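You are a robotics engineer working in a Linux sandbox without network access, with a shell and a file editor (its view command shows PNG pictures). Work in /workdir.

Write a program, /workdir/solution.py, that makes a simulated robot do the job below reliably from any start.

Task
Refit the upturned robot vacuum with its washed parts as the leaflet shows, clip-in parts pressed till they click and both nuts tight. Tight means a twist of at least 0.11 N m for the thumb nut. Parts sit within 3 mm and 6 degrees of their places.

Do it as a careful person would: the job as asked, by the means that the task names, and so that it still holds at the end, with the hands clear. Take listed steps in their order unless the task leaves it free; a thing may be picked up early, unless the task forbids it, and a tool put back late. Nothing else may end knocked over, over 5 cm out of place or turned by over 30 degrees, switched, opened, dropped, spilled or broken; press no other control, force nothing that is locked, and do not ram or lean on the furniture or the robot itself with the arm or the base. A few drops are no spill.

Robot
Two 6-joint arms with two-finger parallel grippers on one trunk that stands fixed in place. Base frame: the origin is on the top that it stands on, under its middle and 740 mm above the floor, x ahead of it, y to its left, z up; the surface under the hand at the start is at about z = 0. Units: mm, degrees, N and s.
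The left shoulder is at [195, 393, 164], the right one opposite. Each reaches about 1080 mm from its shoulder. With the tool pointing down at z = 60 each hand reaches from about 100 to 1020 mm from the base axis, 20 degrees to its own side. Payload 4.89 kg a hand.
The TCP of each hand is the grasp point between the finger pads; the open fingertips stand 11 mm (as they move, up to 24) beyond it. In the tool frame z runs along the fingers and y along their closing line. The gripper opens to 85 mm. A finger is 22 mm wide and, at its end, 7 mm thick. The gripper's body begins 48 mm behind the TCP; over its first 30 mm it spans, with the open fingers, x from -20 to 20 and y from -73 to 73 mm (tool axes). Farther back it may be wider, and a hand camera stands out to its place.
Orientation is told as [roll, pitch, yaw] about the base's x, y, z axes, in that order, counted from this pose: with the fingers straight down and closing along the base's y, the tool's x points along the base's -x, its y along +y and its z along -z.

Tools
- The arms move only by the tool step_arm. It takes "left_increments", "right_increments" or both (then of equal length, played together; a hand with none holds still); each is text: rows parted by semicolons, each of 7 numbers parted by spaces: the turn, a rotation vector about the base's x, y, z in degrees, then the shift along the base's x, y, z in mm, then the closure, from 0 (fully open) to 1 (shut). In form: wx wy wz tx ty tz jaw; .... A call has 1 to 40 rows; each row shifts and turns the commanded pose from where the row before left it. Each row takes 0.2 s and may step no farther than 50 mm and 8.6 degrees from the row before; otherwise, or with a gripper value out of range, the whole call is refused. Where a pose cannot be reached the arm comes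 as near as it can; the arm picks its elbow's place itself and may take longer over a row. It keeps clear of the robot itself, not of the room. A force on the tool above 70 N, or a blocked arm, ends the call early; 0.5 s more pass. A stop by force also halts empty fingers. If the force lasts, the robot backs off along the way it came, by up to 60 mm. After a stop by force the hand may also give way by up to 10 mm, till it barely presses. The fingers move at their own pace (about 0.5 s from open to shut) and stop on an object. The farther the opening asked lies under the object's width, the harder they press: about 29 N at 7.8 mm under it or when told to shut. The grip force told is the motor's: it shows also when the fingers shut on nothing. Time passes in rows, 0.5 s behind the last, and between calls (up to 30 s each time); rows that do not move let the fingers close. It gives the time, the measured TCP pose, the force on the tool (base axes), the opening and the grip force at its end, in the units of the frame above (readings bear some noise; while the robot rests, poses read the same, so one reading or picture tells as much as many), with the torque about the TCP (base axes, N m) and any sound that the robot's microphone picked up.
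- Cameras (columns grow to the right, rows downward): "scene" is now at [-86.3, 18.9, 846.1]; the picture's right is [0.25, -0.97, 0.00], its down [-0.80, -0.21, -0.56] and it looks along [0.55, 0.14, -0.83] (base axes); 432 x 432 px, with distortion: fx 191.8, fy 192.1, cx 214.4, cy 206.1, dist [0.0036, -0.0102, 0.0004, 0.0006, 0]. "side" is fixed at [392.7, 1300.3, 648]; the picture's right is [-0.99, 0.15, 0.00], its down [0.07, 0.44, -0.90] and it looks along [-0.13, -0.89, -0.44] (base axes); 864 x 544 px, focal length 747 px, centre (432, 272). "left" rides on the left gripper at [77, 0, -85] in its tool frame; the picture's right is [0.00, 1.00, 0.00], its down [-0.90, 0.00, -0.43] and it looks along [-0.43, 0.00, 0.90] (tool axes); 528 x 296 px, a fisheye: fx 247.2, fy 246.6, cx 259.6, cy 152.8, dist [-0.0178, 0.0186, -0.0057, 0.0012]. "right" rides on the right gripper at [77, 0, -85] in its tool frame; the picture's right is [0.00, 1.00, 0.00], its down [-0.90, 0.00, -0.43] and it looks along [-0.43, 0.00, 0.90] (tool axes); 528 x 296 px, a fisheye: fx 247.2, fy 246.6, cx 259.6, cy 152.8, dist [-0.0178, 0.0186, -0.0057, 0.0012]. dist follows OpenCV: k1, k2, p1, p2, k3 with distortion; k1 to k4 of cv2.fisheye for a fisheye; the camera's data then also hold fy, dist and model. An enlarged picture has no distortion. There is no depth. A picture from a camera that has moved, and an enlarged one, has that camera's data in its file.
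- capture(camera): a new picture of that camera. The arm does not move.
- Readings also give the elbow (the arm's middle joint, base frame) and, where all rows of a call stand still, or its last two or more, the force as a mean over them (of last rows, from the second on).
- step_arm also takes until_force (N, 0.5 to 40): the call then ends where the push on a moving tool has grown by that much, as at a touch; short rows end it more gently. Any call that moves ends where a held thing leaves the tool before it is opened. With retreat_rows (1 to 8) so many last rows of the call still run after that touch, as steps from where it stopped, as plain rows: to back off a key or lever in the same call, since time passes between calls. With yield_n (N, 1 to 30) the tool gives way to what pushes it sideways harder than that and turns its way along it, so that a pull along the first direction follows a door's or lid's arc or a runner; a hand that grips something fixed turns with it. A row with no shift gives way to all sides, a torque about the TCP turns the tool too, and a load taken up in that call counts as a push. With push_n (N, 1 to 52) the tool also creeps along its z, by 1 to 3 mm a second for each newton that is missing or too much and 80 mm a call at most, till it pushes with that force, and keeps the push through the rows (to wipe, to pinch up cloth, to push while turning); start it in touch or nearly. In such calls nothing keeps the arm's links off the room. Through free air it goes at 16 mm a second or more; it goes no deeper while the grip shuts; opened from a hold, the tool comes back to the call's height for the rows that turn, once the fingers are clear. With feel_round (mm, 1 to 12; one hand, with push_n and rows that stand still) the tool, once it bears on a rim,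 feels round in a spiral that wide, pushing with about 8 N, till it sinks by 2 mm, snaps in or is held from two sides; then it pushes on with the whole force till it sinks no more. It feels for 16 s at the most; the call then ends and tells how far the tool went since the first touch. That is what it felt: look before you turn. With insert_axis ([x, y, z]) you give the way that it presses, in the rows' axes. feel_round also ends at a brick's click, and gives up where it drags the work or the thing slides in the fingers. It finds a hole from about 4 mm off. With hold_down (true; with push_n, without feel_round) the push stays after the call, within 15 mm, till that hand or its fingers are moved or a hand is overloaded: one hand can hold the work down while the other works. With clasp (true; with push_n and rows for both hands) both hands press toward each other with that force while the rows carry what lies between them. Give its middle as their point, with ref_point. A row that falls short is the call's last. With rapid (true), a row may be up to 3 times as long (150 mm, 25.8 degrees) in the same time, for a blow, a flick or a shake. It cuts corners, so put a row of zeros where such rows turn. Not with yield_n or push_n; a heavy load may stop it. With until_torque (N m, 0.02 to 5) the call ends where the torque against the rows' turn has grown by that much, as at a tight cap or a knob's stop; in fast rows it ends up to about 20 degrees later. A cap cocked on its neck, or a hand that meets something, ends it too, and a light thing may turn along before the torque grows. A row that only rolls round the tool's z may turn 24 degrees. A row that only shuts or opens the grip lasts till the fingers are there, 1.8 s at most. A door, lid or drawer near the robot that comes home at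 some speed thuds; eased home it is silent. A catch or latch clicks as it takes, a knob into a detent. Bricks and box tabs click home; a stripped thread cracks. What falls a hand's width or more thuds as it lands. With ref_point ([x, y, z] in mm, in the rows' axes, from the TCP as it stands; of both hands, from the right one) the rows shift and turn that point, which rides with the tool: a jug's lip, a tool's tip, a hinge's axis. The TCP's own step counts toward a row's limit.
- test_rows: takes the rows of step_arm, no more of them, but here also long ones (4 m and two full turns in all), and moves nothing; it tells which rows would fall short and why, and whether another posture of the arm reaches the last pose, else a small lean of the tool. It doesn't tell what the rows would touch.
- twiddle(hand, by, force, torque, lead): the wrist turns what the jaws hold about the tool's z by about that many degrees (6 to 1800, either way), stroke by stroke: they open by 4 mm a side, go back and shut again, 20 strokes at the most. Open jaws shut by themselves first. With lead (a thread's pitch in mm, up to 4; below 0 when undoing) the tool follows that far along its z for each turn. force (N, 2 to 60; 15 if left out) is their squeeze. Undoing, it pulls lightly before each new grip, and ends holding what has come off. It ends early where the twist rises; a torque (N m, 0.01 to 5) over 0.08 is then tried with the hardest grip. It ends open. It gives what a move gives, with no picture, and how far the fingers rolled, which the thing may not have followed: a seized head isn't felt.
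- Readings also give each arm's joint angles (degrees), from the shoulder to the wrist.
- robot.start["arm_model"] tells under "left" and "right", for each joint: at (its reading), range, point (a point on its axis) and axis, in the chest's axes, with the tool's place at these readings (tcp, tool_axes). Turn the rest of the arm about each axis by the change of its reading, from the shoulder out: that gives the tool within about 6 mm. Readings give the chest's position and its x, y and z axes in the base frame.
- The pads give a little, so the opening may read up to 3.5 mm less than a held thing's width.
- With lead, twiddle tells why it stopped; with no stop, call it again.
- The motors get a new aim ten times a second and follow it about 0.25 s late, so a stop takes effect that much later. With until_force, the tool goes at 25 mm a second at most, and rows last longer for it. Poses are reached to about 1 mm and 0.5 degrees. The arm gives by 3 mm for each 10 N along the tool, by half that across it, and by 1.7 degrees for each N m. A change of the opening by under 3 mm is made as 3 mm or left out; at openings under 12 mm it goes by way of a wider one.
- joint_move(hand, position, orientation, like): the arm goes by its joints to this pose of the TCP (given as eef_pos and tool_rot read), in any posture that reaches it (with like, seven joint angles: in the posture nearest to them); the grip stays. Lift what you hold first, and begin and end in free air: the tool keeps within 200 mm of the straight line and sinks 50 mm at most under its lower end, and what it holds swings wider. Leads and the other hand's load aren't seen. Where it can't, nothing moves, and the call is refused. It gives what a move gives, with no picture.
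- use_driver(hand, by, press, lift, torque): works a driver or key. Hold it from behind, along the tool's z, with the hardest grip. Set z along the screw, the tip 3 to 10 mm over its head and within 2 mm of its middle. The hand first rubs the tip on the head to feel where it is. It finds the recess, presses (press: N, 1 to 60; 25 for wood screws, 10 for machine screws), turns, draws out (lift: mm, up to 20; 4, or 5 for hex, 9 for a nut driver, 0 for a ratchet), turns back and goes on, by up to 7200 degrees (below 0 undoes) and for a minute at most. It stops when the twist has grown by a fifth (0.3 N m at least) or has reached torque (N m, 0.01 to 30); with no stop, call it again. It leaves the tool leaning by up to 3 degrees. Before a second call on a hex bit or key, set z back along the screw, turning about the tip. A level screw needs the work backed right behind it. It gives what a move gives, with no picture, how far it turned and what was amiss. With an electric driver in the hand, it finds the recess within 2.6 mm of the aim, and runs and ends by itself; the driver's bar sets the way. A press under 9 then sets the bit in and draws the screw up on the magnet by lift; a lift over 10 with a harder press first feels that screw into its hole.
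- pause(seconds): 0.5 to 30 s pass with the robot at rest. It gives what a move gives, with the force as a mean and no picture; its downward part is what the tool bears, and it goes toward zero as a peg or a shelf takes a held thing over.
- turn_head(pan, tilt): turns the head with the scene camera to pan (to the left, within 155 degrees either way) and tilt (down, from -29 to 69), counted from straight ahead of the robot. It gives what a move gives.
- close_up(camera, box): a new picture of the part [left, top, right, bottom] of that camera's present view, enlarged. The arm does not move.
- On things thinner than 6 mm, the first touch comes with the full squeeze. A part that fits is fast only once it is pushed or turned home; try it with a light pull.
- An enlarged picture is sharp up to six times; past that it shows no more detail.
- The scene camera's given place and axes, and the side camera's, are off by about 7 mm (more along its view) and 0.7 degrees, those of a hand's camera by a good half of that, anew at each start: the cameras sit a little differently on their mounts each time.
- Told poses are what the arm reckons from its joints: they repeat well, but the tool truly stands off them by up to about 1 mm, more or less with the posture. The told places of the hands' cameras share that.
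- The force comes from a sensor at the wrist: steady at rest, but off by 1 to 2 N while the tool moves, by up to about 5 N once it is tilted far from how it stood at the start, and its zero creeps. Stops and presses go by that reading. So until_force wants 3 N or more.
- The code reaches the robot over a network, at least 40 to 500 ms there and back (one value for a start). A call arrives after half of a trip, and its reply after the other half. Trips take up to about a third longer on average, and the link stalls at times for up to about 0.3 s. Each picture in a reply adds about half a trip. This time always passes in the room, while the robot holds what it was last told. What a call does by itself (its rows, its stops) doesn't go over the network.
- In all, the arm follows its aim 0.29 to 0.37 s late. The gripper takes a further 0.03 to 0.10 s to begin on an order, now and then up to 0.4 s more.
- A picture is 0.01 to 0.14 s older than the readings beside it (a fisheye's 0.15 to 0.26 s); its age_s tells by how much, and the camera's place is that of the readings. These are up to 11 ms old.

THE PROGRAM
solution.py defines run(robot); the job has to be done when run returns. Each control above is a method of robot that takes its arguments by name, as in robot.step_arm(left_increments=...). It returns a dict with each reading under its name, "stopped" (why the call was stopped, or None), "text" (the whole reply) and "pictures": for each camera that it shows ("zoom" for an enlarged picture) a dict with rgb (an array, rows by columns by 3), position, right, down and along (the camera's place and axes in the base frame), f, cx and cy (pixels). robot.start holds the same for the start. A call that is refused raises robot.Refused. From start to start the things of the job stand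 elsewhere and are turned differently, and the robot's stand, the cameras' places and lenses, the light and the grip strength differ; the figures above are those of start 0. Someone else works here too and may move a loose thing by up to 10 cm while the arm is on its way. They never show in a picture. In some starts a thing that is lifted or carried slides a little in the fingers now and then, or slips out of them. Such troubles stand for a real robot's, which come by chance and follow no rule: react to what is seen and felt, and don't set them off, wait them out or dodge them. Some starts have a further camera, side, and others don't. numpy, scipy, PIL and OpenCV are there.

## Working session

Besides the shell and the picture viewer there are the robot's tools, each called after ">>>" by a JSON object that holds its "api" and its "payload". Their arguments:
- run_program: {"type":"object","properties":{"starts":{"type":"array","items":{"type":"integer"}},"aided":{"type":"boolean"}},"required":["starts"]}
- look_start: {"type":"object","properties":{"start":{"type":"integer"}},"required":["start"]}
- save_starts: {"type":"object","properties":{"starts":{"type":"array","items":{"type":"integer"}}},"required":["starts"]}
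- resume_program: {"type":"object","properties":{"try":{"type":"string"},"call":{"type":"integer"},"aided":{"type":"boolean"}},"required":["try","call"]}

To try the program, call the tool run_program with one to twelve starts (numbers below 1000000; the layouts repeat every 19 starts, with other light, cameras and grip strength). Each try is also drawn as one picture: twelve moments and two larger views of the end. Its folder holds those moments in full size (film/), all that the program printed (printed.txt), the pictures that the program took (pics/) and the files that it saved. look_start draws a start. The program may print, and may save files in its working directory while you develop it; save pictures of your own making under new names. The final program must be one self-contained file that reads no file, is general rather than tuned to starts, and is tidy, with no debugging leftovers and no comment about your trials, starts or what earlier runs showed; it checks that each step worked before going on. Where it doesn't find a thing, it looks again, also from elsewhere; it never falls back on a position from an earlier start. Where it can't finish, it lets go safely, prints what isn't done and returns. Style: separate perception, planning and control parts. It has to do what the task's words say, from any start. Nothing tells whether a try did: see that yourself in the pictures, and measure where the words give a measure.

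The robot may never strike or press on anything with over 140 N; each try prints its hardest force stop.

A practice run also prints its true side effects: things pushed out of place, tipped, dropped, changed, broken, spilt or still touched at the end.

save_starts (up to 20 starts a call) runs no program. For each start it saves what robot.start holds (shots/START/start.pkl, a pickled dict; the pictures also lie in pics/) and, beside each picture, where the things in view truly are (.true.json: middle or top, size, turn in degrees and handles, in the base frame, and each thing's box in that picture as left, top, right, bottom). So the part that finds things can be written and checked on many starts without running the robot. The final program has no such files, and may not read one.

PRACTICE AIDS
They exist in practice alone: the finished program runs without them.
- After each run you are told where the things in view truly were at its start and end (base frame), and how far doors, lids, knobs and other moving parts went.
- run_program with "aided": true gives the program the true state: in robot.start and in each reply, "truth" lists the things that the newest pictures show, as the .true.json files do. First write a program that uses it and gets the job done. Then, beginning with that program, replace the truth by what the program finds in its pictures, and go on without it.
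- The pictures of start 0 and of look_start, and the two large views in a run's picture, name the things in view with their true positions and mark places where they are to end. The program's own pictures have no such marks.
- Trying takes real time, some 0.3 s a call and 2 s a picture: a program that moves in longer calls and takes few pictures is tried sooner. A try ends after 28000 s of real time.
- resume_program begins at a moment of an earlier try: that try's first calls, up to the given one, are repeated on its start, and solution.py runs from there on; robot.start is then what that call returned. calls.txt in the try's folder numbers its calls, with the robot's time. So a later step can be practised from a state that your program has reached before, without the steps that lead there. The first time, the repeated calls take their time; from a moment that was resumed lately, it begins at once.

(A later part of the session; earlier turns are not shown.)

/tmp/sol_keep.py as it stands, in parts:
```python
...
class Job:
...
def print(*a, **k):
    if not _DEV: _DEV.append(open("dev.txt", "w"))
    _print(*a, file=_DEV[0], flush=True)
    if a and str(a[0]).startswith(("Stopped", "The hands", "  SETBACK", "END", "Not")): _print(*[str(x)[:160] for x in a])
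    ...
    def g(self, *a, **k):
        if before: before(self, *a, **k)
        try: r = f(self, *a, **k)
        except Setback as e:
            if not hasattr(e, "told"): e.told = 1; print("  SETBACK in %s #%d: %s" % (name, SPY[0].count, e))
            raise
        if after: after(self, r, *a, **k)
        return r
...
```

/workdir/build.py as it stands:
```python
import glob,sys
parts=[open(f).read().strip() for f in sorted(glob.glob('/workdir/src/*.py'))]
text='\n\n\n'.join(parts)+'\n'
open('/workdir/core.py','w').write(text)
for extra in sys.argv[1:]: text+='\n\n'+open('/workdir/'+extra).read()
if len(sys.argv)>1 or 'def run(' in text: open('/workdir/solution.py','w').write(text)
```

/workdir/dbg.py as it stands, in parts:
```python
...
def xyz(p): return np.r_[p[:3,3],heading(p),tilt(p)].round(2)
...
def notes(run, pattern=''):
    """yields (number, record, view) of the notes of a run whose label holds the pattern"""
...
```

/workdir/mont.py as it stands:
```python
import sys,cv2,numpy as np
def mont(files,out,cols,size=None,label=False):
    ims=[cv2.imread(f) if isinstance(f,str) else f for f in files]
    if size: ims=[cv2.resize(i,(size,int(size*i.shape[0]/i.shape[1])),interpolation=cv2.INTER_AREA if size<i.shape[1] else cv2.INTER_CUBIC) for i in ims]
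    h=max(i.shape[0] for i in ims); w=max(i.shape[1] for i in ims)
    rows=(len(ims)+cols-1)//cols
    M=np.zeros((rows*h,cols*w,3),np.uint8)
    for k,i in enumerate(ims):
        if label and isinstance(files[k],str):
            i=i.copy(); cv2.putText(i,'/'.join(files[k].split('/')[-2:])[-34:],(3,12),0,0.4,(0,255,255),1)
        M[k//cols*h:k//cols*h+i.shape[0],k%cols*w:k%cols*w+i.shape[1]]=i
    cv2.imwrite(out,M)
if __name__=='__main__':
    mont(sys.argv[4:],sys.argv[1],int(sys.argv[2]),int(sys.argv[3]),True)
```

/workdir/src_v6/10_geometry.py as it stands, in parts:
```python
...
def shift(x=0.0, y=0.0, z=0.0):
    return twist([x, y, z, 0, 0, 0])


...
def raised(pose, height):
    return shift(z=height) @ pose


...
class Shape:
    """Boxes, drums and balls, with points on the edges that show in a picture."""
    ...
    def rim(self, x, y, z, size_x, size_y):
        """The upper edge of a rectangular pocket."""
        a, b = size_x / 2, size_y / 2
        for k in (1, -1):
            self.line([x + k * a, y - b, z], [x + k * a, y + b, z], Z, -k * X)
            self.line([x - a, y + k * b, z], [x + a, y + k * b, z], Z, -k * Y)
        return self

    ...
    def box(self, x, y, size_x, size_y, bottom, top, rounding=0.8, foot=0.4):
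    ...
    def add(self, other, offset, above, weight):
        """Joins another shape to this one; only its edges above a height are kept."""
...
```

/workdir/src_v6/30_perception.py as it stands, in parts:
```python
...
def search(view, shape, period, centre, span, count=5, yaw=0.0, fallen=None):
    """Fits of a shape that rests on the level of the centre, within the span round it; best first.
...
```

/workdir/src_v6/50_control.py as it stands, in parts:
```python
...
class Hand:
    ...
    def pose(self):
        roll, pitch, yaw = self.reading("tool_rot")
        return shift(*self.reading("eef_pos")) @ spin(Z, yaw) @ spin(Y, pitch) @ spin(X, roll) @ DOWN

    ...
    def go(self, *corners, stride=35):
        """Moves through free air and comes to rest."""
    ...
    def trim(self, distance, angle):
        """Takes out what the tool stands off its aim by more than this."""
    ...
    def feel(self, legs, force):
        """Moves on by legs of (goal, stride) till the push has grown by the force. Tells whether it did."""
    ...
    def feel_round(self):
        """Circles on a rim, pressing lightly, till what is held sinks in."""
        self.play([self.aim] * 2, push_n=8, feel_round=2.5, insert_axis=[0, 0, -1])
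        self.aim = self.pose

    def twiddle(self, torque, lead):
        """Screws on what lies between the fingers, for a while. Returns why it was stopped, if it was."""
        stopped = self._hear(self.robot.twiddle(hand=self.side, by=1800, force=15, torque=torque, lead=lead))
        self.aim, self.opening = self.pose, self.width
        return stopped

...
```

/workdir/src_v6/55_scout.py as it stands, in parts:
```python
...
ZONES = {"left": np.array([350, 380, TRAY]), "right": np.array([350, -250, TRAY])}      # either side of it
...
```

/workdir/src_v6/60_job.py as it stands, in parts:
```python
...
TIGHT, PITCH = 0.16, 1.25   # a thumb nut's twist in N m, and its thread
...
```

```bash
cd /workdir && grep -n "" runs/031_start62/dev.txt | tail -90 | cut -c1-200
```

```text
239:    twiddle None #438 [  -0.3   -0.7    0.1    0.1    0.1 -120.3] [-0.1, 0.1, -0.2] 38.0
240:  STOPPED #439 the twist at the wrist rose to the torque asked for
241:    twiddle the twist at the wrist rose to the torque asked for #439 [-0.5 -1.1 -0.1  0.   0.5 41.2] [-0.8, 0.3, -1.1] 37.6
242:    feel 6 True #444 [ 0.4  0.4  9.3  0.1  0.3 -0.1] [-0.6, -0.1, 0.3] 9.6
243:  pushed to -0.3
244:== thumb nut (89, 89, 80.5) #445 t=1024
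245:  [-] rough thumb nut nothing
246:  survey left ((array([55.,  0.,  0.]), 370),) #445
247:  [94] rough thumb nut [313.5 273.7   4.1   0. ] tilt 0.0 s0.83 n44 c0.56
248:  [95] spot thumb nut [311.2 273.3   3.8   0. ] tilt 0.0 s0.91 n49 c0.61
249:  grip by right yaw 0 lean 0 #454
250:    feel 5 True #455 [ 0.1 -0.1 54.7 -0.2  0.2  0.2] [-0.9, 0.0, 0.8] 34.8
251:  GRIP FAILED #456 [-0.3 -0.3 71.6 -0.1  0.2  0.2] [-1.1, -0.1, -1.4] 34.8
252:  [96] spot thumb nut [312.1 275.1   3.9   0. ] tilt 0.0 s0.81 n44 c0.62
253:  grip by right yaw -90 lean 0 #460
254:  [97] gripped thumb nut [312.2 275.6   3.8  90.2] tilt 0.1 s0.69 n23 c0.17
255:   width 24.0 grip 34.5 vs expected [ 0.51  0.02  0.04 -0.    0.    0.  ]
256:  [98] held thumb nut [469.3 189.8 132.1 179.9] tilt 0.1 s0.72 n23 c0.40
257:   slide [-0.05  0.3   0.03 -0.02  0.    0.  ] width 24.0 
258:  [99] anchor [359.6  99.8   0.5  -0.4] tilt 0.0 s0.93 n304 c0.80
259:    feel 6 True #471 [ 0.6  0.1 14.2 -0.1 -0.2  0.3] [-0.1, 0.1, 0.5] 24.0
260:  STOPPED #472 stopped in row 2 (right hand): it sank and bears again, or is held from two sides; the commanded pose is now the measured one
261:    FEEL_ROUND #472 [-1.4  0.2  4.3 -0.3  1.3 -0.2] [-1.3, 0.3, 0.4] 23.2 ['head pan, tilt: [13.6, 61.2]', 'stopped in row 2 (right hand): it sank and bears again, or is held from two sides; the c
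262:  lower -> True
263:    twiddle None #473 [  -0.3    0.5    6.5   -0.2    0.3 -100.4] [-0.9, 0.1, -1.1] 35.2
264:  STOPPED #474 the grip shut on nothing
265:    twiddle the grip shut on nothing #474 [-1.2 -0.4  9.1  0.6  0.5 79.5] [-1.1, -0.1, -0.7] 0.0
266:  SETBACK in tighten #476: the thumb nut is not tight
267:  RECOVER [ 447.9  187.5  146.5 -100.9] t=1151.8
268:  [100] trouble [0. 0. 0. 0.] tilt 0.0 s0.00 n0 c1.00
269:== thumb nut (89, 89, 80.5) #479 t=1155
270:    feel 6 True #482 [0.2 0.5 9.6 0.2 0.2 0. ] [-1.0, 0.4, 0.7] 10.0
271:  pushed to -0.1
272:    twiddle None #487 [   2.9    0.1   -1.8    0.9   -0.5 -100.1] [-1.2, 0.4, -0.1] 37.2
273:    twiddle None #488 [   3.4   -0.6   -2.2    1.1   -0.8 -100.2] [-1.7, 0.3, -0.5] 36.4
274:    twiddle None #489 [   2.9   -0.4   -0.9    0.8   -0.8 -100.6] [-1.5, 0.5, 0.0] 35.2
275:    twiddle None #490 [   3.8   -0.4    0.5   -0.3   -0.4 -100.9] [-1.4, 0.6, -0.1] 35.2
276:    twiddle None #491 [   3.3   -0.2    0.7   -1.    -0.8 -100.8] [-0.9, 0.8, -0.4] 35.2
277:    twiddle None #492 [   3.4    0.3    1.4   -1.3   -0.4 -101.2] [-1.0, 1.1, -0.3] 35.2
278:  SETBACK in tighten #494: the thumb nut is not tight
279:  RECOVER [452.8 188.3 138.3  78.4] t=1537.5
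280:  [101] trouble [0. 0. 0. 0.] tilt 0.0 s0.00 n0 c1.00
281:== thumb nut (89, 89, 80.5) #497 t=1541
282:    feel 6 True #500 [0.2 0.3 9.4 0.4 0.1 0. ] [-1.0, 0.6, 1.0] 10.4
283:  pushed to -0.3
284:    twiddle None #506 [   3.6   -1.    -2.     0.5    0.8 -100. ] [-1.1, 0.9, -0.1] 37.2
285:    twiddle None #507 [   3.1   -0.6   -0.7    0.3    0.1 -100. ] [-1.0, 1.1, -0.1] 36.4
286:    twiddle None #508 [  2.2  -0.2  -0.4   0.6  -0.2 -99.8] [-1.2, 0.5, 0.1] 35.2
287:    twiddle None #509 [   3.2   -0.7   -0.3    0.7   -0.3 -100.1] [-0.6, 0.8, 0.0] 35.2
288:    twiddle None #510 [   3.    -1.1    1.3    0.6   -0.7 -100.2] [-0.5, 0.7, 0.0] 35.2
289:    twiddle None #511 [   2.8    0.2    1.3    0.1   -0.7 -100.5] [-0.2, 0.9, -0.3] 35.2
290:  SETBACK in tighten #513: the thumb nut is not tight
291:  RECOVER [452.3 188.6 138.5  79.1] t=1936.7
292:  [102] trouble [0. 0. 0. 0.] tilt 0.0 s0.00 n0 c1.00
293:== thumb nut (89, 89, 80.5) #516 t=1940
294:    feel 6 True #519 [-0.5  0.2  9.4  0.   0.   0.1] [-0.2, 0.7, 0.8] 10.4
295:  pushed to -0.3
296:    twiddle None #524 [  4.1  -0.2  -3.1   0.4   0.6 -99.9] [-0.8, 0.6, 0.0] 36.4
297:    twiddle None #525 [  4.   -0.9  -3.1   0.4  -0.4 -99.8] [-0.5, 0.9, 0.4] 35.2
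298:    twiddle None #526 [  3.6  -0.8  -2.9  -0.2   0.3 -99.8] [-1.1, 0.4, 0.3] 35.2
299:    twiddle None #527 [  3.8  -0.5  -3.2   0.5   0.5 -99.9] [-0.8, 0.6, 0.2] 35.2
300:    twiddle None #528 [  3.2  -0.9  -2.2   1.    0.7 -99.9] [-1.2, 0.8, 0.1] 35.2
301:    twiddle None #529 [  3.3  -0.4  -2.    1.2  -0.  -99.8] [-0.8, 0.4, 0.2] 35.2
302:  SETBACK in tighten #531: the thumb nut is not tight
303:  RECOVER [452.7 187.6 135.7  79.8] t=2332.6
304:  [103] trouble [0. 0. 0. 0.] tilt 0.0 s0.00 n0 c1.00
305:== thumb nut (89, 89, 80.5) #534 t=2336
306:    feel 6 True #537 [ 0.5  0.6  9.4 -0.3  0.  -0.2] [-0.5, 0.9, 2.0] 10.4
307:  pushed to -0.3
308:    twiddle None #542 [  4.2  -0.1  -2.3   0.1   0.5 -99.7] [-0.7, 0.9, -0.1] 37.2
309:    twiddle None #543 [   4.3    0.4   -2.4   -0.1    0.3 -100. ] [-0.3, 0.4, 0.7] 36.8
310:    twiddle None #544 [   3.7   -0.3   -2.6    0.6    0.6 -100.1] [-0.5, 0.9, 0.3] 36.4
311:    twiddle None #545 [  3.8  -0.9  -2.4   1.2   0.4 -99.7] [-1.1, 0.8, 0.9] 35.2
312:    twiddle None #546 [   3.1   -1.    -3.3    1.4    0.4 -100.1] [-0.1, 0.6, 1.0] 35.2
313:    twiddle None #547 [   3.5   -0.6   -2.5    1.2    0.2 -100.1] [-0.1, 0.9, 0.8] 35.2
314:  SETBACK in tighten #549: the thumb nut is not tight
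315:  RECOVER [452.8 187.4 135.3  79.5] t=2720.0
316:  [104] trouble [0. 0. 0. 0.] tilt 0.0 s0.00 n0 c1.00
317:== thumb nut (89, 89, 80.5) #552 t=2724
318:    feel 6 True #555 [-0.2  0.4  9.2  0.  -0.1  0. ] [0.3, 0.9, 2.0] 10.4
319:  pushed to -0.5
320:    twiddle None #560 [  3.   -1.3  -2.4  -0.   -0.5 -99.7] [-0.4, 0.5, 1.0] 37.2
321:    twiddle None #561 [  4.2  -0.1  -2.5  -1.   -0.6 -99.7] [-0.1, 1.3, 1.2] 36.4
322:    twiddle None #562 [  4.    0.   -2.4  -0.8   0.2 -99.8] [-0.3, 1.2, 0.7] 35.2
323:    twiddle None #563 [  3.6   0.2  -0.8  -0.6   0.9 -99.6] [-0.8, 0.8, 0.5] 35.2
324:    twiddle None #564 [  3.3  -0.2   0.8  -0.1   0.6 -99.7] [-0.5, 0.6, 0.6] 35.2
325:    twiddle None #565 [  3.1  -0.2  -0.2   0.4   1.1 -99.9] [-1.0, 0.2, 1.2] 35.2
326:  SETBACK in tighten #567: the thumb nut is not tight
327:Stopped because the thumb nut is not tight. Not fitted: thumb nut, mop disc, mop disc, mop pad, mop pad.
328:END fitted 15 t=3112
```

```bash
cd /workdir && python3 - <<'E'
import glob,re
for f in sorted(glob.glob('runs/0[23]*/dev.txt')):
    t=open(f).read()
    for sec in re.split(r'\n(?=== )',t):
        if sec.startswith('== thumb nut'):
            ls=sec.split('\n')
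            if 'FEEL_ROUND' in sec:
                print(f)
                for l in ls:
                    if re.search('feel 6|FEEL_ROUND|twiddle|lower',l): print('   ',l[:110])
E
python3 - <<'E'
import glob,re,numpy as np
H=[];C=[]
for f in sorted(glob.glob('/workdir/runs/03[01]*/dev.txt')+glob.glob('/workdir/runs/029*/dev.txt')):
    t=open(f).read()
    for sec in re.split(r'\n(?=== )',t):
        m=re.search(r'feel [\d.]+ True #\d+ \[(.*?)\].*\n  lower -> True',sec)
        if m and sec.startswith('== thumb nut'): H.append(float(m.group(1).split()[2]))
        m=re.search(r'anchor.*\n\s+feel [\d.]+ True #\d+ \[(.*?)\]',sec)
        if m and sec.startswith('== battery cover'): C.append(float(m.group(1).split()[2]))
print(np.sort(H)); print(np.sort(C))
E
```

```text
runs/031_start62/dev.txt
        feel 6 True #471 [ 0.6  0.1 14.2 -0.1 -0.2  0.3] [-0.1, 0.1, 0.5] 24.0
        FEEL_ROUND #472 [-1.4  0.2  4.3 -0.3  1.3 -0.2] [-1.3, 0.3, 0.4] 23.2 ['head pan, tilt: [13.6, 61.2]', 'st
      lower -> True
        twiddle None #473 [  -0.3    0.5    6.5   -0.2    0.3 -100.4] [-0.9, 0.1, -1.1] 35.2
        twiddle the grip shut on nothing #474 [-1.2 -0.4  9.1  0.6  0.5 79.5] [-1.1, -0.1, -0.7] 0.0
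[6.3 6.5 6.7 6.8 6.8 6.8 6.8 6.8 6.8 6.9 6.9 6.9 6.9 6.9 6.9 6.9 7.  7.
 7.  7.  7.  7.  7.  7.  7.1 7.1 7.1 7.1 7.1 7.1 7.1 7.1 7.1 7.1 7.1 7.2
 7.2 7.2 7.2 7.2 7.2 7.3 7.3 7.3 7.3 7.3 7.3 7.3 7.3 7.3 7.3 7.3 7.3 7.3
 7.4 7.4 7.4 7.4 7.4 7.5 7.5 7.5 7.5 7.5 7.5 7.5 7.6 7.7 7.7]
[0.6 1.  1.1 1.4 1.4 1.4 1.4 1.5 1.5 1.6 1.6 1.6 1.6 1.6 1.6 1.6 1.6 1.8
 1.8 1.8 1.9 1.9 1.9 2.1 2.2 2.6 2.8 3.1 3.2 3.9 3.9 4.  4.2 4.3 4.4 4.6]
```

```bash
cd /workdir && cat runs/033_start62/dev.txt | cut -c1-200 | head -60; cat resume.py | tail -30 | cut -c1-220; ls runs | grep 032; ls *.py
```

```text
    feel 3 True #2 [449.9 188.1 121.9   0.3 179.9  -0.2] [-0.6, -0.1, 0.5] 24.0
    feel 3 True #7 [448.8 187.9 121.9   0.2 179.9  -0.2] [0.1, 0.2, -0.3] 24.0
    feel 3 True #11 [447.6 188.1 120.6   0.2 179.9  -0.2] [-0.8, -0.4, -1.0] 24.0
    feel 3 True #15 [448.  189.3 121.8   0.2 179.9  -0.2] [-0.3, -0.1, 0.0] 24.0
    feel 3 True #17 [448.4 187.3 121.7   0.2 179.9  -0.2] [-0.5, 0.1, 0.6] 24.0
    feel 3 True #19 [449.3 187.7 122.    0.2 179.9  -0.2] [-0.8, -0.3, -0.5] 24.0
    feel 3 True #21 [449.1 188.8 121.9   0.2 179.9  -0.2] [-0.5, 0.1, -0.3] 24.0
    feel 3 True #23 [449.  187.8 121.9   0.2 179.9  -0.2] [-0.4, 0.2, 0.1] 24.0
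    feel 6 True #25 [449.3 187.9 121.6   0.2 179.9  -0.2] [-0.4, 0.0, 0.6] 23.2
    feel 6 True #26 [449.3 188.  121.6   0.3 179.9  -0.2] [-0.4, 0.4, 0.7] 23.2
    feel 6 True #27 [448.7 187.9 121.6   0.2 179.8  -0.2] [-0.5, 0.2, 0.5] 23.2
  STOPPED #28 the grip shut on nothing
    twiddle the grip shut on nothing #28 [ 449.3  188.8  129.6 -115.   138.1    1. ] [-0.9, 1.1, -0.2] 0.0
BASE = {'stopped': None, 'time': 0.0, 'left_eef_pos': [217.2, 765.5, 308.5], 'left_tool_rot': [0.0, 0.1, -0.2], 'left_wrist_force': [0.0, 0.0, 0.0], 'left_wrist_torque': [0.0, 0.0, 0.0], 'left_grip_width': 85.2, 'left_gr
for _s in ("left", "right"): BASE["pictures"][_s]["rgb"] = np.zeros((296, 528, 3))
def run(robot):
    spy = Spy(robot, BASE); job = Job(spy); spy.last = robot.start
    for h, m in zip(("right", "left"), [[-3.09, 1.72, -2.64, 0.6, -0.06, -0.26], [0.01, -0.26, 3.18, 0.19, -0.29, -0.02]]): job.crew.hands[h].mount = np.array(m)
    for h in job.crew.hands.values(): h.reply = robot.start; h.aim = h.pose; h.opening = h.width
    job.crew.active = job.crew.hands["right"]; job.crew.away = job.crew.hands["left"]
    job.scout.vacuum = shift(359.9, 100.4, 0) @ spin(Z, -0.0); job.scout.fitted = list(LEAFLET[:15])
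    h = job.hand; h.opening = 16
    base = h.aim.copy(); base[:3, 3] = [449.0, 188.1, 124.5]
    for dx, dy in ((0, 0), (-0.7, 0), (-1.4, 0), (-0.7, 0.6), (-0.7, -0.6), (0.6, 0), (0, 0.6), (0, -0.6)):
        p = shift(dx, dy) @ base
        h.go(p); h.trim(0.3, 0.3)
        h.feel([(raised(p, -20), 0.7)], 3)
        _print("aim", dx, dy, h.pose[:3, 3])
        if h.pose[2, 3] < 120.5: break
    view = h.look(h.pose[:3, 3] - 25 * Z, 40); cv2.imwrite("a.jpg", view.image[..., ::-1])
    for k in range(3):
        h.feel([(raised(h.aim, -6), 0.7)], 6); _print("again", h.pose[:3, 3])
    _print(h.twiddle(TIGHT, PITCH), h.pose[:3, 3])
body.py
build.py
core.py
dbg.py
dev.py
e1.py
e2.py
e3.py
ed.py
ex1.py
ex10.py
ex11.py
ex12.py
ex2.py
ex3.py
ex4.py
ex5.py
ex6.py
ex7.py
ex8.py
ex9.py
fitall.py
fitkind.py
fitparts.py
fitstud.py
fitvac.py
fitvac2.py
floors.py
geo.py
hooks.py
lib0.py
mkresume.py
mont.py
resume.py
rimfit.py
run1.py
run_drop.py
run_drop2.py
solution.py
stats.py
steps.py
t_bias.py
t_brush.py
t_cal.py
t_col.py
t_cov.py
t_cup.py
t_held.py
t_lean.py
t_moves.py
t_search.py
t_stray.py
t_tone.py
t_touch.py
t_tray.py
t_zone.py
tab.py
tab2.py
```

```bash
cd /workdir && sed -n 195,243p runs/031_start62/dev.txt | cut -c1-170; grep -n "^#4[23][0-9] " runs/031_start62/log.txt | cut -c1-160
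```

```text
   slide [ 0.11 -0.26  0.04 -0.02 -0.01 -0.02] width 26.0 
  [78] anchor [360.1 100.6   0.4  -0.1] tilt 0.0 s0.92 n303 c0.80
    feel 6 True #374 [ 0.2  0.3 -0.4  0.1 -0.  -0.3] [-0.9, 0.1, 0.6] 26.0
  lower -> True
    feel 6 True #379 [ 0.1  0.2  8.3  0.  -0.  -0.3] [-0.5, -0.5, 0.8] 12.0
  pushed to -0.2
  [79] seated side brush [449.  189.4  66.4   0. ] tilt 0.0 s0.97 n65 c0.80
   off [-0.25 -0.05  0.01  0.   -0.03  0.12]
== thumb nut (89, -89, 80.5) #382 t=767
  [80] rough thumb nut [306.2 315.8   4.1   0. ] tilt 0.0 s0.89 n48 c0.73
  [81] spot thumb nut [306.  313.9   4.1   0. ] tilt 0.0 s0.94 n51 c0.76
  grip by right yaw 0 lean 0 #386
  [82] gripped thumb nut [306.2 313.6   4.1 179.8] tilt 0.1 s0.94 n32 c0.28
   width 24.8 grip 34.8 vs expected [-0.14 -0.04 -0.    0.    0.    0.  ]
  STOPPED #392 stopped in row 4 (right hand): the held thing left the tool; the commanded pose is now the measured one
  SETBACK in line_up #392: the thumb nut slipped out of the fingers
  RECOVER [313.3 300.  140.4 179.8] t=782.0
  [83] trouble [0. 0. 0. 0.] tilt 0.0 s0.00 n0 c1.00
== thumb nut (89, -89, 80.5) #395 t=786
  [84] spot thumb nut [306.  313.4   4.    0. ] tilt 0.0 s0.94 n51 c0.75
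  grip by right yaw 0 lean 0 #399
    feel 5 True #400 [ 0.  -0.2  6.8 -0.1 -0.1 -0.2] [-1.0, -0.2, 1.4] 35.2
  GRIP FAILED #401 [-0.2 -0.6 71.4 -0.  -0.1 -0.2] [-1.2, 0.0, -0.7] 34.8
  [85] spot thumb nut [305.7 313.4   4.    0. ] tilt 0.0 s0.97 n52 c0.79
  grip by right yaw -90 lean 0 #405
  [86] gripped thumb nut [305.8 313.4   4.  -90.1] tilt 0.1 s0.95 n32 c0.56
   width 24.8 grip 34.5 vs expected [-0.04  0.43  0.02  0.    0.    0.  ]
  STOPPED #411 stopped in row 7 (right hand): the held thing left the tool; the commanded pose is now the measured one
  HEARD #411 thud
  SETBACK in line_up #411: the thumb nut slipped out of the fingers
  RECOVER [351.9 226.7 143.1 115.5] t=811.2
  [87] trouble [0. 0. 0. 0.] tilt 0.0 s0.00 n0 c1.00
== thumb nut (89, -89, 80.5) #414 t=815
  [88] spot thumb nut [307.3 361.5   4.    0. ] tilt 0.0 s0.95 n45 c0.91
  [89] spot thumb nut [307.4 361.6   4.1   0. ] tilt 0.0 s0.95 n51 c0.66
  grip by right yaw 0 lean 0 #422
  [90] gripped thumb nut [307.5 362.2   4.1   0.2] tilt 0.1 s0.98 n33 c0.23
   width 24.8 grip 28.0 vs expected [-0.13  0.16  0.01  0.    0.   -0.  ]
  [91] held thumb nut [468.7  11.2 132.3   0.2] tilt 0.1 s0.95 n33 c0.46
   slide [ 0.18 -0.2   0.16  0.01  0.01  0.  ] width 24.8 
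  [92] anchor [360.3 100.6   0.4  -0. ] tilt 0.0 s0.93 n302 c0.80
    feel 6 True #436 [-0.3 -0.5  7.1  0.1  0.1  0.2] [-1.0, -0.3, 0.0] 24.8
  lower -> True
    twiddle None #437 [  -0.1   -0.6    3.2    0.1    0.1 -120. ] [-0.8, 0.1, -0.5] 38.0
    twiddle None #438 [  -0.3   -0.7    0.1    0.1    0.1 -120.3] [-0.1, 0.1, -0.2] 38.0
  STOPPED #439 the twist at the wrist rose to the torque asked for
    twiddle the twist at the wrist rose to the torque asked for #439 [-0.5 -1.1 -0.1  0.   0.5 41.2] [-0.8, 0.3, -1.1] 37.6
    feel 6 True #444 [ 0.4  0.4  9.3  0.1  0.3 -0.1] [-0.6, -0.1, 0.3] 9.6
  pushed to -0.3
839:#420 step_arm {'right_increments': '18 rows .. -0.0 -0.0 0.294; -0.0 -0.0 0.0 0.0 -0.0 -0.0 0.294'}
841:#421 close_up {'camera': 'right', 'box': [172, 62, 345, 235]}
843:#422 test_rows {'right_increments': '-0.0 -0.0 0.0 0.1 0.1 -16.9 0.588; -0.0 -0.0 0.0 0.0 0.0 -55.0 0.588'}
845:#423 step_arm {'right_increments': '17 rows .. .0 0.0 -3.0 0.588; -0.0 -0.0 0.0 0.0 0.0 0.0 0.588', 'until_force': 5}
847:#424 step_arm {'right_increments': '0.0 0.0 0.0 0.0 0.0 0.0 0.812; 0.0 0.0 0.0 0.0 0.0 0.0 0.812'}
849:#425 close_up {'camera': 'right', 'box': [204, 138, 314, 248]}
851:#426 step_arm {'right_increments': '5 rows .. 0.0 0.0 4.0 0.812; -0.0 -0.0 0.0 0.0 0.0 4.0 0.812', 'until_force': 12}
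853:#427 test_rows {'right_increments': '0.0 -0.0 -0.0 0.0 0.0 88.2 0.812; -0.0 -0.0 -0.1 161.0 -350.3 20.0 0.812; -0.0 -0.0 0.0 -20.0 -0.0 -51.1 0.812'}
855:#428 step_arm {'right_increments': '17 rows .. 0.0 -0.0 0.812; -0.0 -0.0 0.0 -0.0 -0.0 -0.0 0.812'}
857:#429 step_arm {'right_increments': '0.0 -0.0 -0.0 0.9 0.0 0.0 0.812; 0.0 0.0 0.0 0.0 0.0 0.0 0.812'}
859:#430 step_arm {'right_increments': '0.0 -0.0 -0.0 -0.9 0.0 0.0 0.812; 0.0 0.0 0.0 -0.0 0.0 0.0 0.812'}
861:#431 close_up {'camera': 'right', 'box': [205, 138, 314, 248]}
863:#432 close_up {'camera': 'right', 'box': [108, 0, 411, 282]}
865:#433 step_arm {'right_increments': '10 rows .. 0.0 -0.0 0.812; -0.0 -0.0 -0.0 0.0 -0.0 -0.0 0.812', 'until_force': 6}
867:#434 step_arm {'right_increments': '0.0 -0.0 -0.0 0.0 -0.4 0.0 0.812; 0.0 0.0 0.0 0.0 -0.0 0.0 0.812'}
869:#435 step_arm {'right_increments': '0.0 -0.0 -0.0 0.0 -0.4 0.0 0.812; 0.0 0.0 0.0 0.0 -0.0 0.0 0.812'}
871:#436 step_arm {'right_increments': '15 rows .. 0.0 -1.4 0.812; -0.0 -0.0 -0.0 0.0 -0.0 -1.3 0.812', 'until_force': 6}
873:#437 twiddle {'hand': 'right', 'by': 1800, 'force': 15, 'torque': 0.16, 'lead': 1.25}
875:#438 twiddle {'hand': 'right', 'by': 1800, 'force': 15, 'torque': 0.16, 'lead': 1.25}
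877:#439 twiddle {'hand': 'right', 'by': 1800, 'force': 15, 'torque': 0.16, 'lead': 1.25}
```

```bash
cd /workdir && cat > body.py <<'E'
h = job.hand; h.opening = 16
seat = np.array([360.3 + 89, 100.6 - 89, 80.5])
z0 = h.aim[2, 3] - 132.3 + 80.5
base = h.aim.copy(); base[:3, 3] = [h.aim[0, 3] - 468.7 + seat[0], h.aim[1, 3] - 11.2 + seat[1], z0 + 15]
h.go(raised(base, 20))
for dx, dy in ((0, 0), (1.0, 0), (1.5, 0), (2, 0), (-1.5, 0), (-2, 0), (0, 1.5), (0, 2.5), (2.5, 0)):
    p = shift(dx, dy) @ base
    h.go(raised(h.aim, 8)); h.go(p); h.trim(0.3, 0.3)
    h.feel([(raised(p, -20), 1.0)], 6)
    _print("aim", dx, dy, h.pose[:3, 3] - base[:3, 3] + 15 * Z)
h.feel_round(); _print("felt round", h.pose[:3, 3] - base[:3, 3] + 15 * Z, h.reply["stopped"])
for k in range(4):
    s = h.twiddle(TIGHT, PITCH); _print(s, h.pose[:3, 3] - base[:3, 3] + 15 * Z)
    if s: break
E
python3 mkresume.py 62 runs/031_start62 right 14 body.py && python3 build.py dev.py hooks.py resume.py
```

```text
(no output)
```

>>> {"api": "resume_program", "payload": {"try": "031_start62", "call": 432}}

```text
start 62: the program ran to its end; ended at 1086 s after 52 calls; force stops 0; side effects: none; picture: runs/034_start62/film.png
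truly, at the start (base frame, mm): robot vacuum middle [360.0, 100.0, 46.0], turned -90.0 degrees; battery pack middle [263.0, 495.0, 28.0], turned -91.0 degrees; orange roller middle [379.0, 457.0, 18.0], turned -91.0 degrees; green roller middle [324.0, 458.0, 18.0], turned -91.0 degrees; side brush middle [474.0, 330.0, 11.0], turned -91.0 degrees; side brush middle [389.0, 332.0, 11.0], turned -91.0 degrees; dust cup middle [494.0, -152.0, 31.0], turned -88.0 degrees; foam filter middle [413.0, -130.0, 29.0], turned -88.0 degrees; pleated filter middle [416.0, -215.0, 29.0], turned -88.0 degrees; mop pad middle [237.0, -177.0, 10.0], turned -88.0 degrees; mop pad middle [241.0, -267.0, 10.0], turned -88.0 degrees; battery cover middle [205.0, 491.0, 12.0], turned -91.0 degrees; drive module middle [228.0, 401.0, 30.0], turned -91.0 degrees; drive module middle [226.0, 335.0, 30.0], turned -91.0 degrees; castor middle [326.0, -219.0, 24.0], turned -88.0 degrees; roller guard middle [462.0, 455.0, 11.0], turned -91.0 degrees
truly, at the end (base frame, mm): robot vacuum middle [359.0, 99.0, 46.0], turned -90.0 degrees; battery pack middle [438.0, 98.0, 48.0], turned -90.0 degrees; orange roller middle [380.0, 100.0, 63.0], turned -90.0 degrees; green roller middle [338.0, 100.0, 63.0], turned -90.0 degrees; side brush middle [456.0, 187.0, 73.0], turned -91.0 degrees; side brush middle [455.0, 11.0, 73.0], turned -90.0 degrees; dust cup middle [266.0, 100.0, 51.0], turned -91.0 degrees; foam filter middle [266.0, 127.0, 53.0], turned -90.0 degrees; pleated filter middle [266.0, 74.0, 53.0], turned -90.0 degrees; mop pad middle [237.0, -177.0, 10.0], turned -88.0 degrees; mop pad middle [241.0, -267.0, 10.0], turned -88.0 degrees; battery cover middle [437.0, 99.0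, 70.0], turned -90.0 degrees; drive module middle [359.0, -13.0, 66.0], turned -90.0 degrees; drive module middle [360.0, 211.0, 66.0], turned -90.0 degrees; castor middle [486.0, 99.0, 70.0], turned -88.0 degrees; roller guard middle [359.0, 99.0, 69.0], turned -90.0 degrees
aim 0 0 [-0.2 -0.4  7.6]
aim 1.0 0 [ 0.6 -1.  10. ]
aim 1.5 0 [ 0.7  0.1 10.9]
aim 2 0 [ 1.5  0.4 11. ]
aim -1.5 0 [-1.  -0.8  7.5]
aim -2 0 [-1.5 -1.   7.5]
aim 0 1.5 [-0.5  1.1 11.1]
aim 0 2.5 [-0.   2.3 11.1]
aim 2.5 0 [ 2.8 -0.4 11.1]
felt round [-1.  -1.5  7.2] stopped in row 2 (right hand): it sank and bears again, or is held from two sides; the commanded pose is now the measured one
None [-0.4 -0.6  3.7]
None [-1.6 -2.1  1. ]
the twist at the wrist rose to the torque asked for [-1.1 -2.1  0.4]
```

```bash
cd /workdir && cat dbg.py && python3 build.py >/dev/null && cat > t_tray2.py <<'E'
from dbg import *
import time
def tray_shape(a,b,z,w=3):
    return Shape().rim(0,0,z,a-2*w,b-2*w).box(0,0,a,b,z-1,z,0.3,foot=0)
for run in ['031_start62','031_start63','031_start64','031_start65','030_start50','030_start51']:
    seen=set()
    for n,r,v in notes('runs/'+run,'rough'):
        if r['pic'] in seen: continue
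        seen.add(r['pic'])
        side='left' if (v.camera[:3,3]+v.camera[:3,2]*370)[1]>70 else 'right'
        sh=Shape().rim(0,0,14,356,268)
        for e in sh.edges: e[:,9:12]=Z
        t=time.time()
        f=search(v,sh,180,ZONES[side]*[1,1,0],100,2)
        print(run,n,side,[(xyz(g.pose),round(g.support,2),round(g.exposed,2)) for g in f],round(time.time()-t,1))
E
python3 t_tray2.py
```

```text
import cv2,numpy as np,pickle,json
from core import *
from mont import mont
np.set_printoptions(precision=2,suppress=True,linewidth=170)
def overlay(view,items,label=''):
    im=np.ascontiguousarray((255*(view.image[...,::-1]/255.)**.75).astype(np.uint8))
    for shape,pose in items:
        t=Trace(view,shape,pose,.8); seen=invert(view.camera)@pose
        if not len(t.points): continue
        ok=(np.abs(t.misfit(seen))<.35+.6/t.scale)&(t.weights>.05)
        for u,o in zip(view.pixels(carry(seen,t.points)),ok): cv2.circle(im,tuple(int(a*16) for a in u),18,(0,255,0) if o else (255,0,255),-1,cv2.LINE_AA,4)
    cv2.putText(im,label,(3,14),0,.5,(0,255,255),1)
    return im
def xyz(p): return np.r_[p[:3,3],heading(p),tilt(p)].round(2)
def picfile(f):
    j=json.load(open(f+'.json')); j['rgb']=cv2.imread(f+'.png')[...,::-1]; return j

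import glob,re,os
def notes(run, pattern=''):
    """yields (number, record, view) of the notes of a run whose label holds the pattern"""
    calls=[l.split() for l in open(run+'/calls.txt')]
    zooms=[int(c[0]) for c in calls if c[-1]=='close_up']
    files=sorted(glob.glob(run+'/pics/*_zoom.png'),key=lambda f:int(os.path.basename(f).split('_')[0]))
    for f in sorted(glob.glob(run+'/n???.pkl')):
        r=pickle.load(open(f,'rb'))
        if not re.search(pattern,r['label']): continue
        if r['pic'] not in zooms: continue
        k=zooms.index(r['pic'])
        if k>=len(files): continue
        p=picfile(files[k][:-4])
        side,width,tool=r['hand']
        v=View(p,np.zeros(6),p['f']/r['scale'],[(hand_shape(width),tool)]); v.camera=r['camera']
        r['file']=files[k]
        yield int(f[-7:-4]),r,v
031_start62 2 left [(array([343.93, 418.99,   0.83, 178.39,   0.31]), np.float64(1.0), np.float64(0.96)), (array([294.81, 378.1 ,  -1.25,  88.58,   0.04]), np.float64(0.62), np.float64(1.0))] 0.9
031_start62 40 right [(array([ 364.76, -213.37,    0.1 ,    1.81,    0.16]), np.float64(1.0), np.float64(0.95)), (array([ 322.78, -170.47,    0.36,   91.74,    0.14]), np.float64(0.58), np.float64(1.0))] 1.0
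031_start62 94 left [(array([345.74, 421.99,   0.03, 178.45,   0.25]), np.float64(1.0), np.float64(0.9)), (array([388.4 , 375.36,   0.09,  88.46,   0.04]), np.float64(0.51), np.float64(0.95))] 1.0
031_start63 2 left [(array([357.1 , 322.82,  -1.53, 176.49,   0.17]), np.float64(0.87), np.float64(0.94)), (array([407.9 , 313.2 ,  -0.17, 176.67,   0.07]), np.float64(0.57), np.float64(0.9))] 0.9
031_start63 12 left [(array([354.59, 322.35,   0.19, 176.33,   0.04]), np.float64(0.91), np.float64(1.0)), (array([356.53, 351.27,   0.12, 176.22,   0.04]), np.float64(0.56), np.float64(0.98))] 0.9
031_start63 45 left [(array([354.25, 322.68,   0.04, 176.31,   0.05]), np.float64(0.89), np.float64(1.0)), (array([307.51, 279.35,   0.08,  86.21,   0.09]), np.float64(0.63), np.float64(0.74))] 0.9
031_start63 46 right [(array([ 348.44, -317.32,    1.12,  179.12,    0.16]), np.float64(0.96), np.float64(0.93)), (array([ 291.33, -316.51,    1.25,  179.15,    0.15]), np.float64(0.58), np.float64(1.0))] 0.9
031_start63 116 right [(array([ 349.39, -317.04,    0.86,  179.08,    0.16]), np.float64(1.0), np.float64(0.95)), (array([ 394.39, -274.89,   -0.13,   89.03,    0.02]), np.float64(0.55), np.float64(0.96))] 0.9
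031_start64 2 left [(array([371.54, 405.98,  -1.79,   0.2 ,   0.13]), np.float64(0.78), np.float64(0.95)), (array([430.1 , 406.87,   0.08,   0.13,   0.07]), np.float64(0.59), np.float64(0.91))] 0.9
031_start64 44 left [(array([371.64, 409.49,   0.42,  -0.06,   0.1 ]), np.float64(0.86), np.float64(0.93)), (array([327.98, 361.06,   1.32,  89.86,   0.22]), np.float64(0.53), np.float64(0.91))] 0.9
031_start64 45 right [(array([ 365.41, -230.73,    0.31,    0.5 ,    0.19]), np.float64(0.89), np.float64(0.95)), (array([ 365.04, -190.34,    0.57,    0.45,    0.09]), np.float64(0.56), np.float64(0.93))] 0.9
031_start65 2 left [(array([358.69, 320.84,  -0.08, 175.88,   0.28]), np.float64(1.0), np.float64(0.93)), (array([250.76, 328.9 ,   0.75, 175.83,   0.09]), np.float64(0.8), np.float64(0.73))] 0.9
031_start65 40 right [(array([ 352.97, -322.12,   -0.69,    1.49,    0.16]), np.float64(1.0), np.float64(0.94)), (array([ 351.58, -291.62,   -1.28,    1.36,    0.13]), np.float64(0.59), np.float64(0.95))] 0.9
030_start50 2 left [(array([336.15, 417.04,  -0.31,   5.07,   0.13]), np.float64(1.0), np.float64(0.98)), (array([394.14, 422.13,   0.09,   5.17,   0.14]), np.float64(0.64), np.float64(0.91))] 0.9
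030_start50 50 right [(array([ 373.22, -211.67,   -1.97,  179.43,    0.1 ]), np.float64(1.0), np.float64(0.94)), (array([ 416.74, -159.43,   -0.24,   89.68,    0.04]), np.float64(0.55), np.float64(0.93))] 0.9
030_start51 2 left [(array([355.59, 336.  ,   1.2 , 179.57,   0.09]), np.float64(0.97), np.float64(0.95)), (array([258.07, 337.02,   0.97, 179.52,   0.11]), np.float64(0.72), np.float64(0.73))] 0.9
030_start51 42 right [(array([ 348.14, -336.87,    0.06,  179.25,    0.18]), np.float64(0.94), np.float64(0.93)), (array([ 293.97, -336.15,   -0.11,  179.24,    0.08]), np.float64(0.56), np.float64(1.0))] 0.9
```

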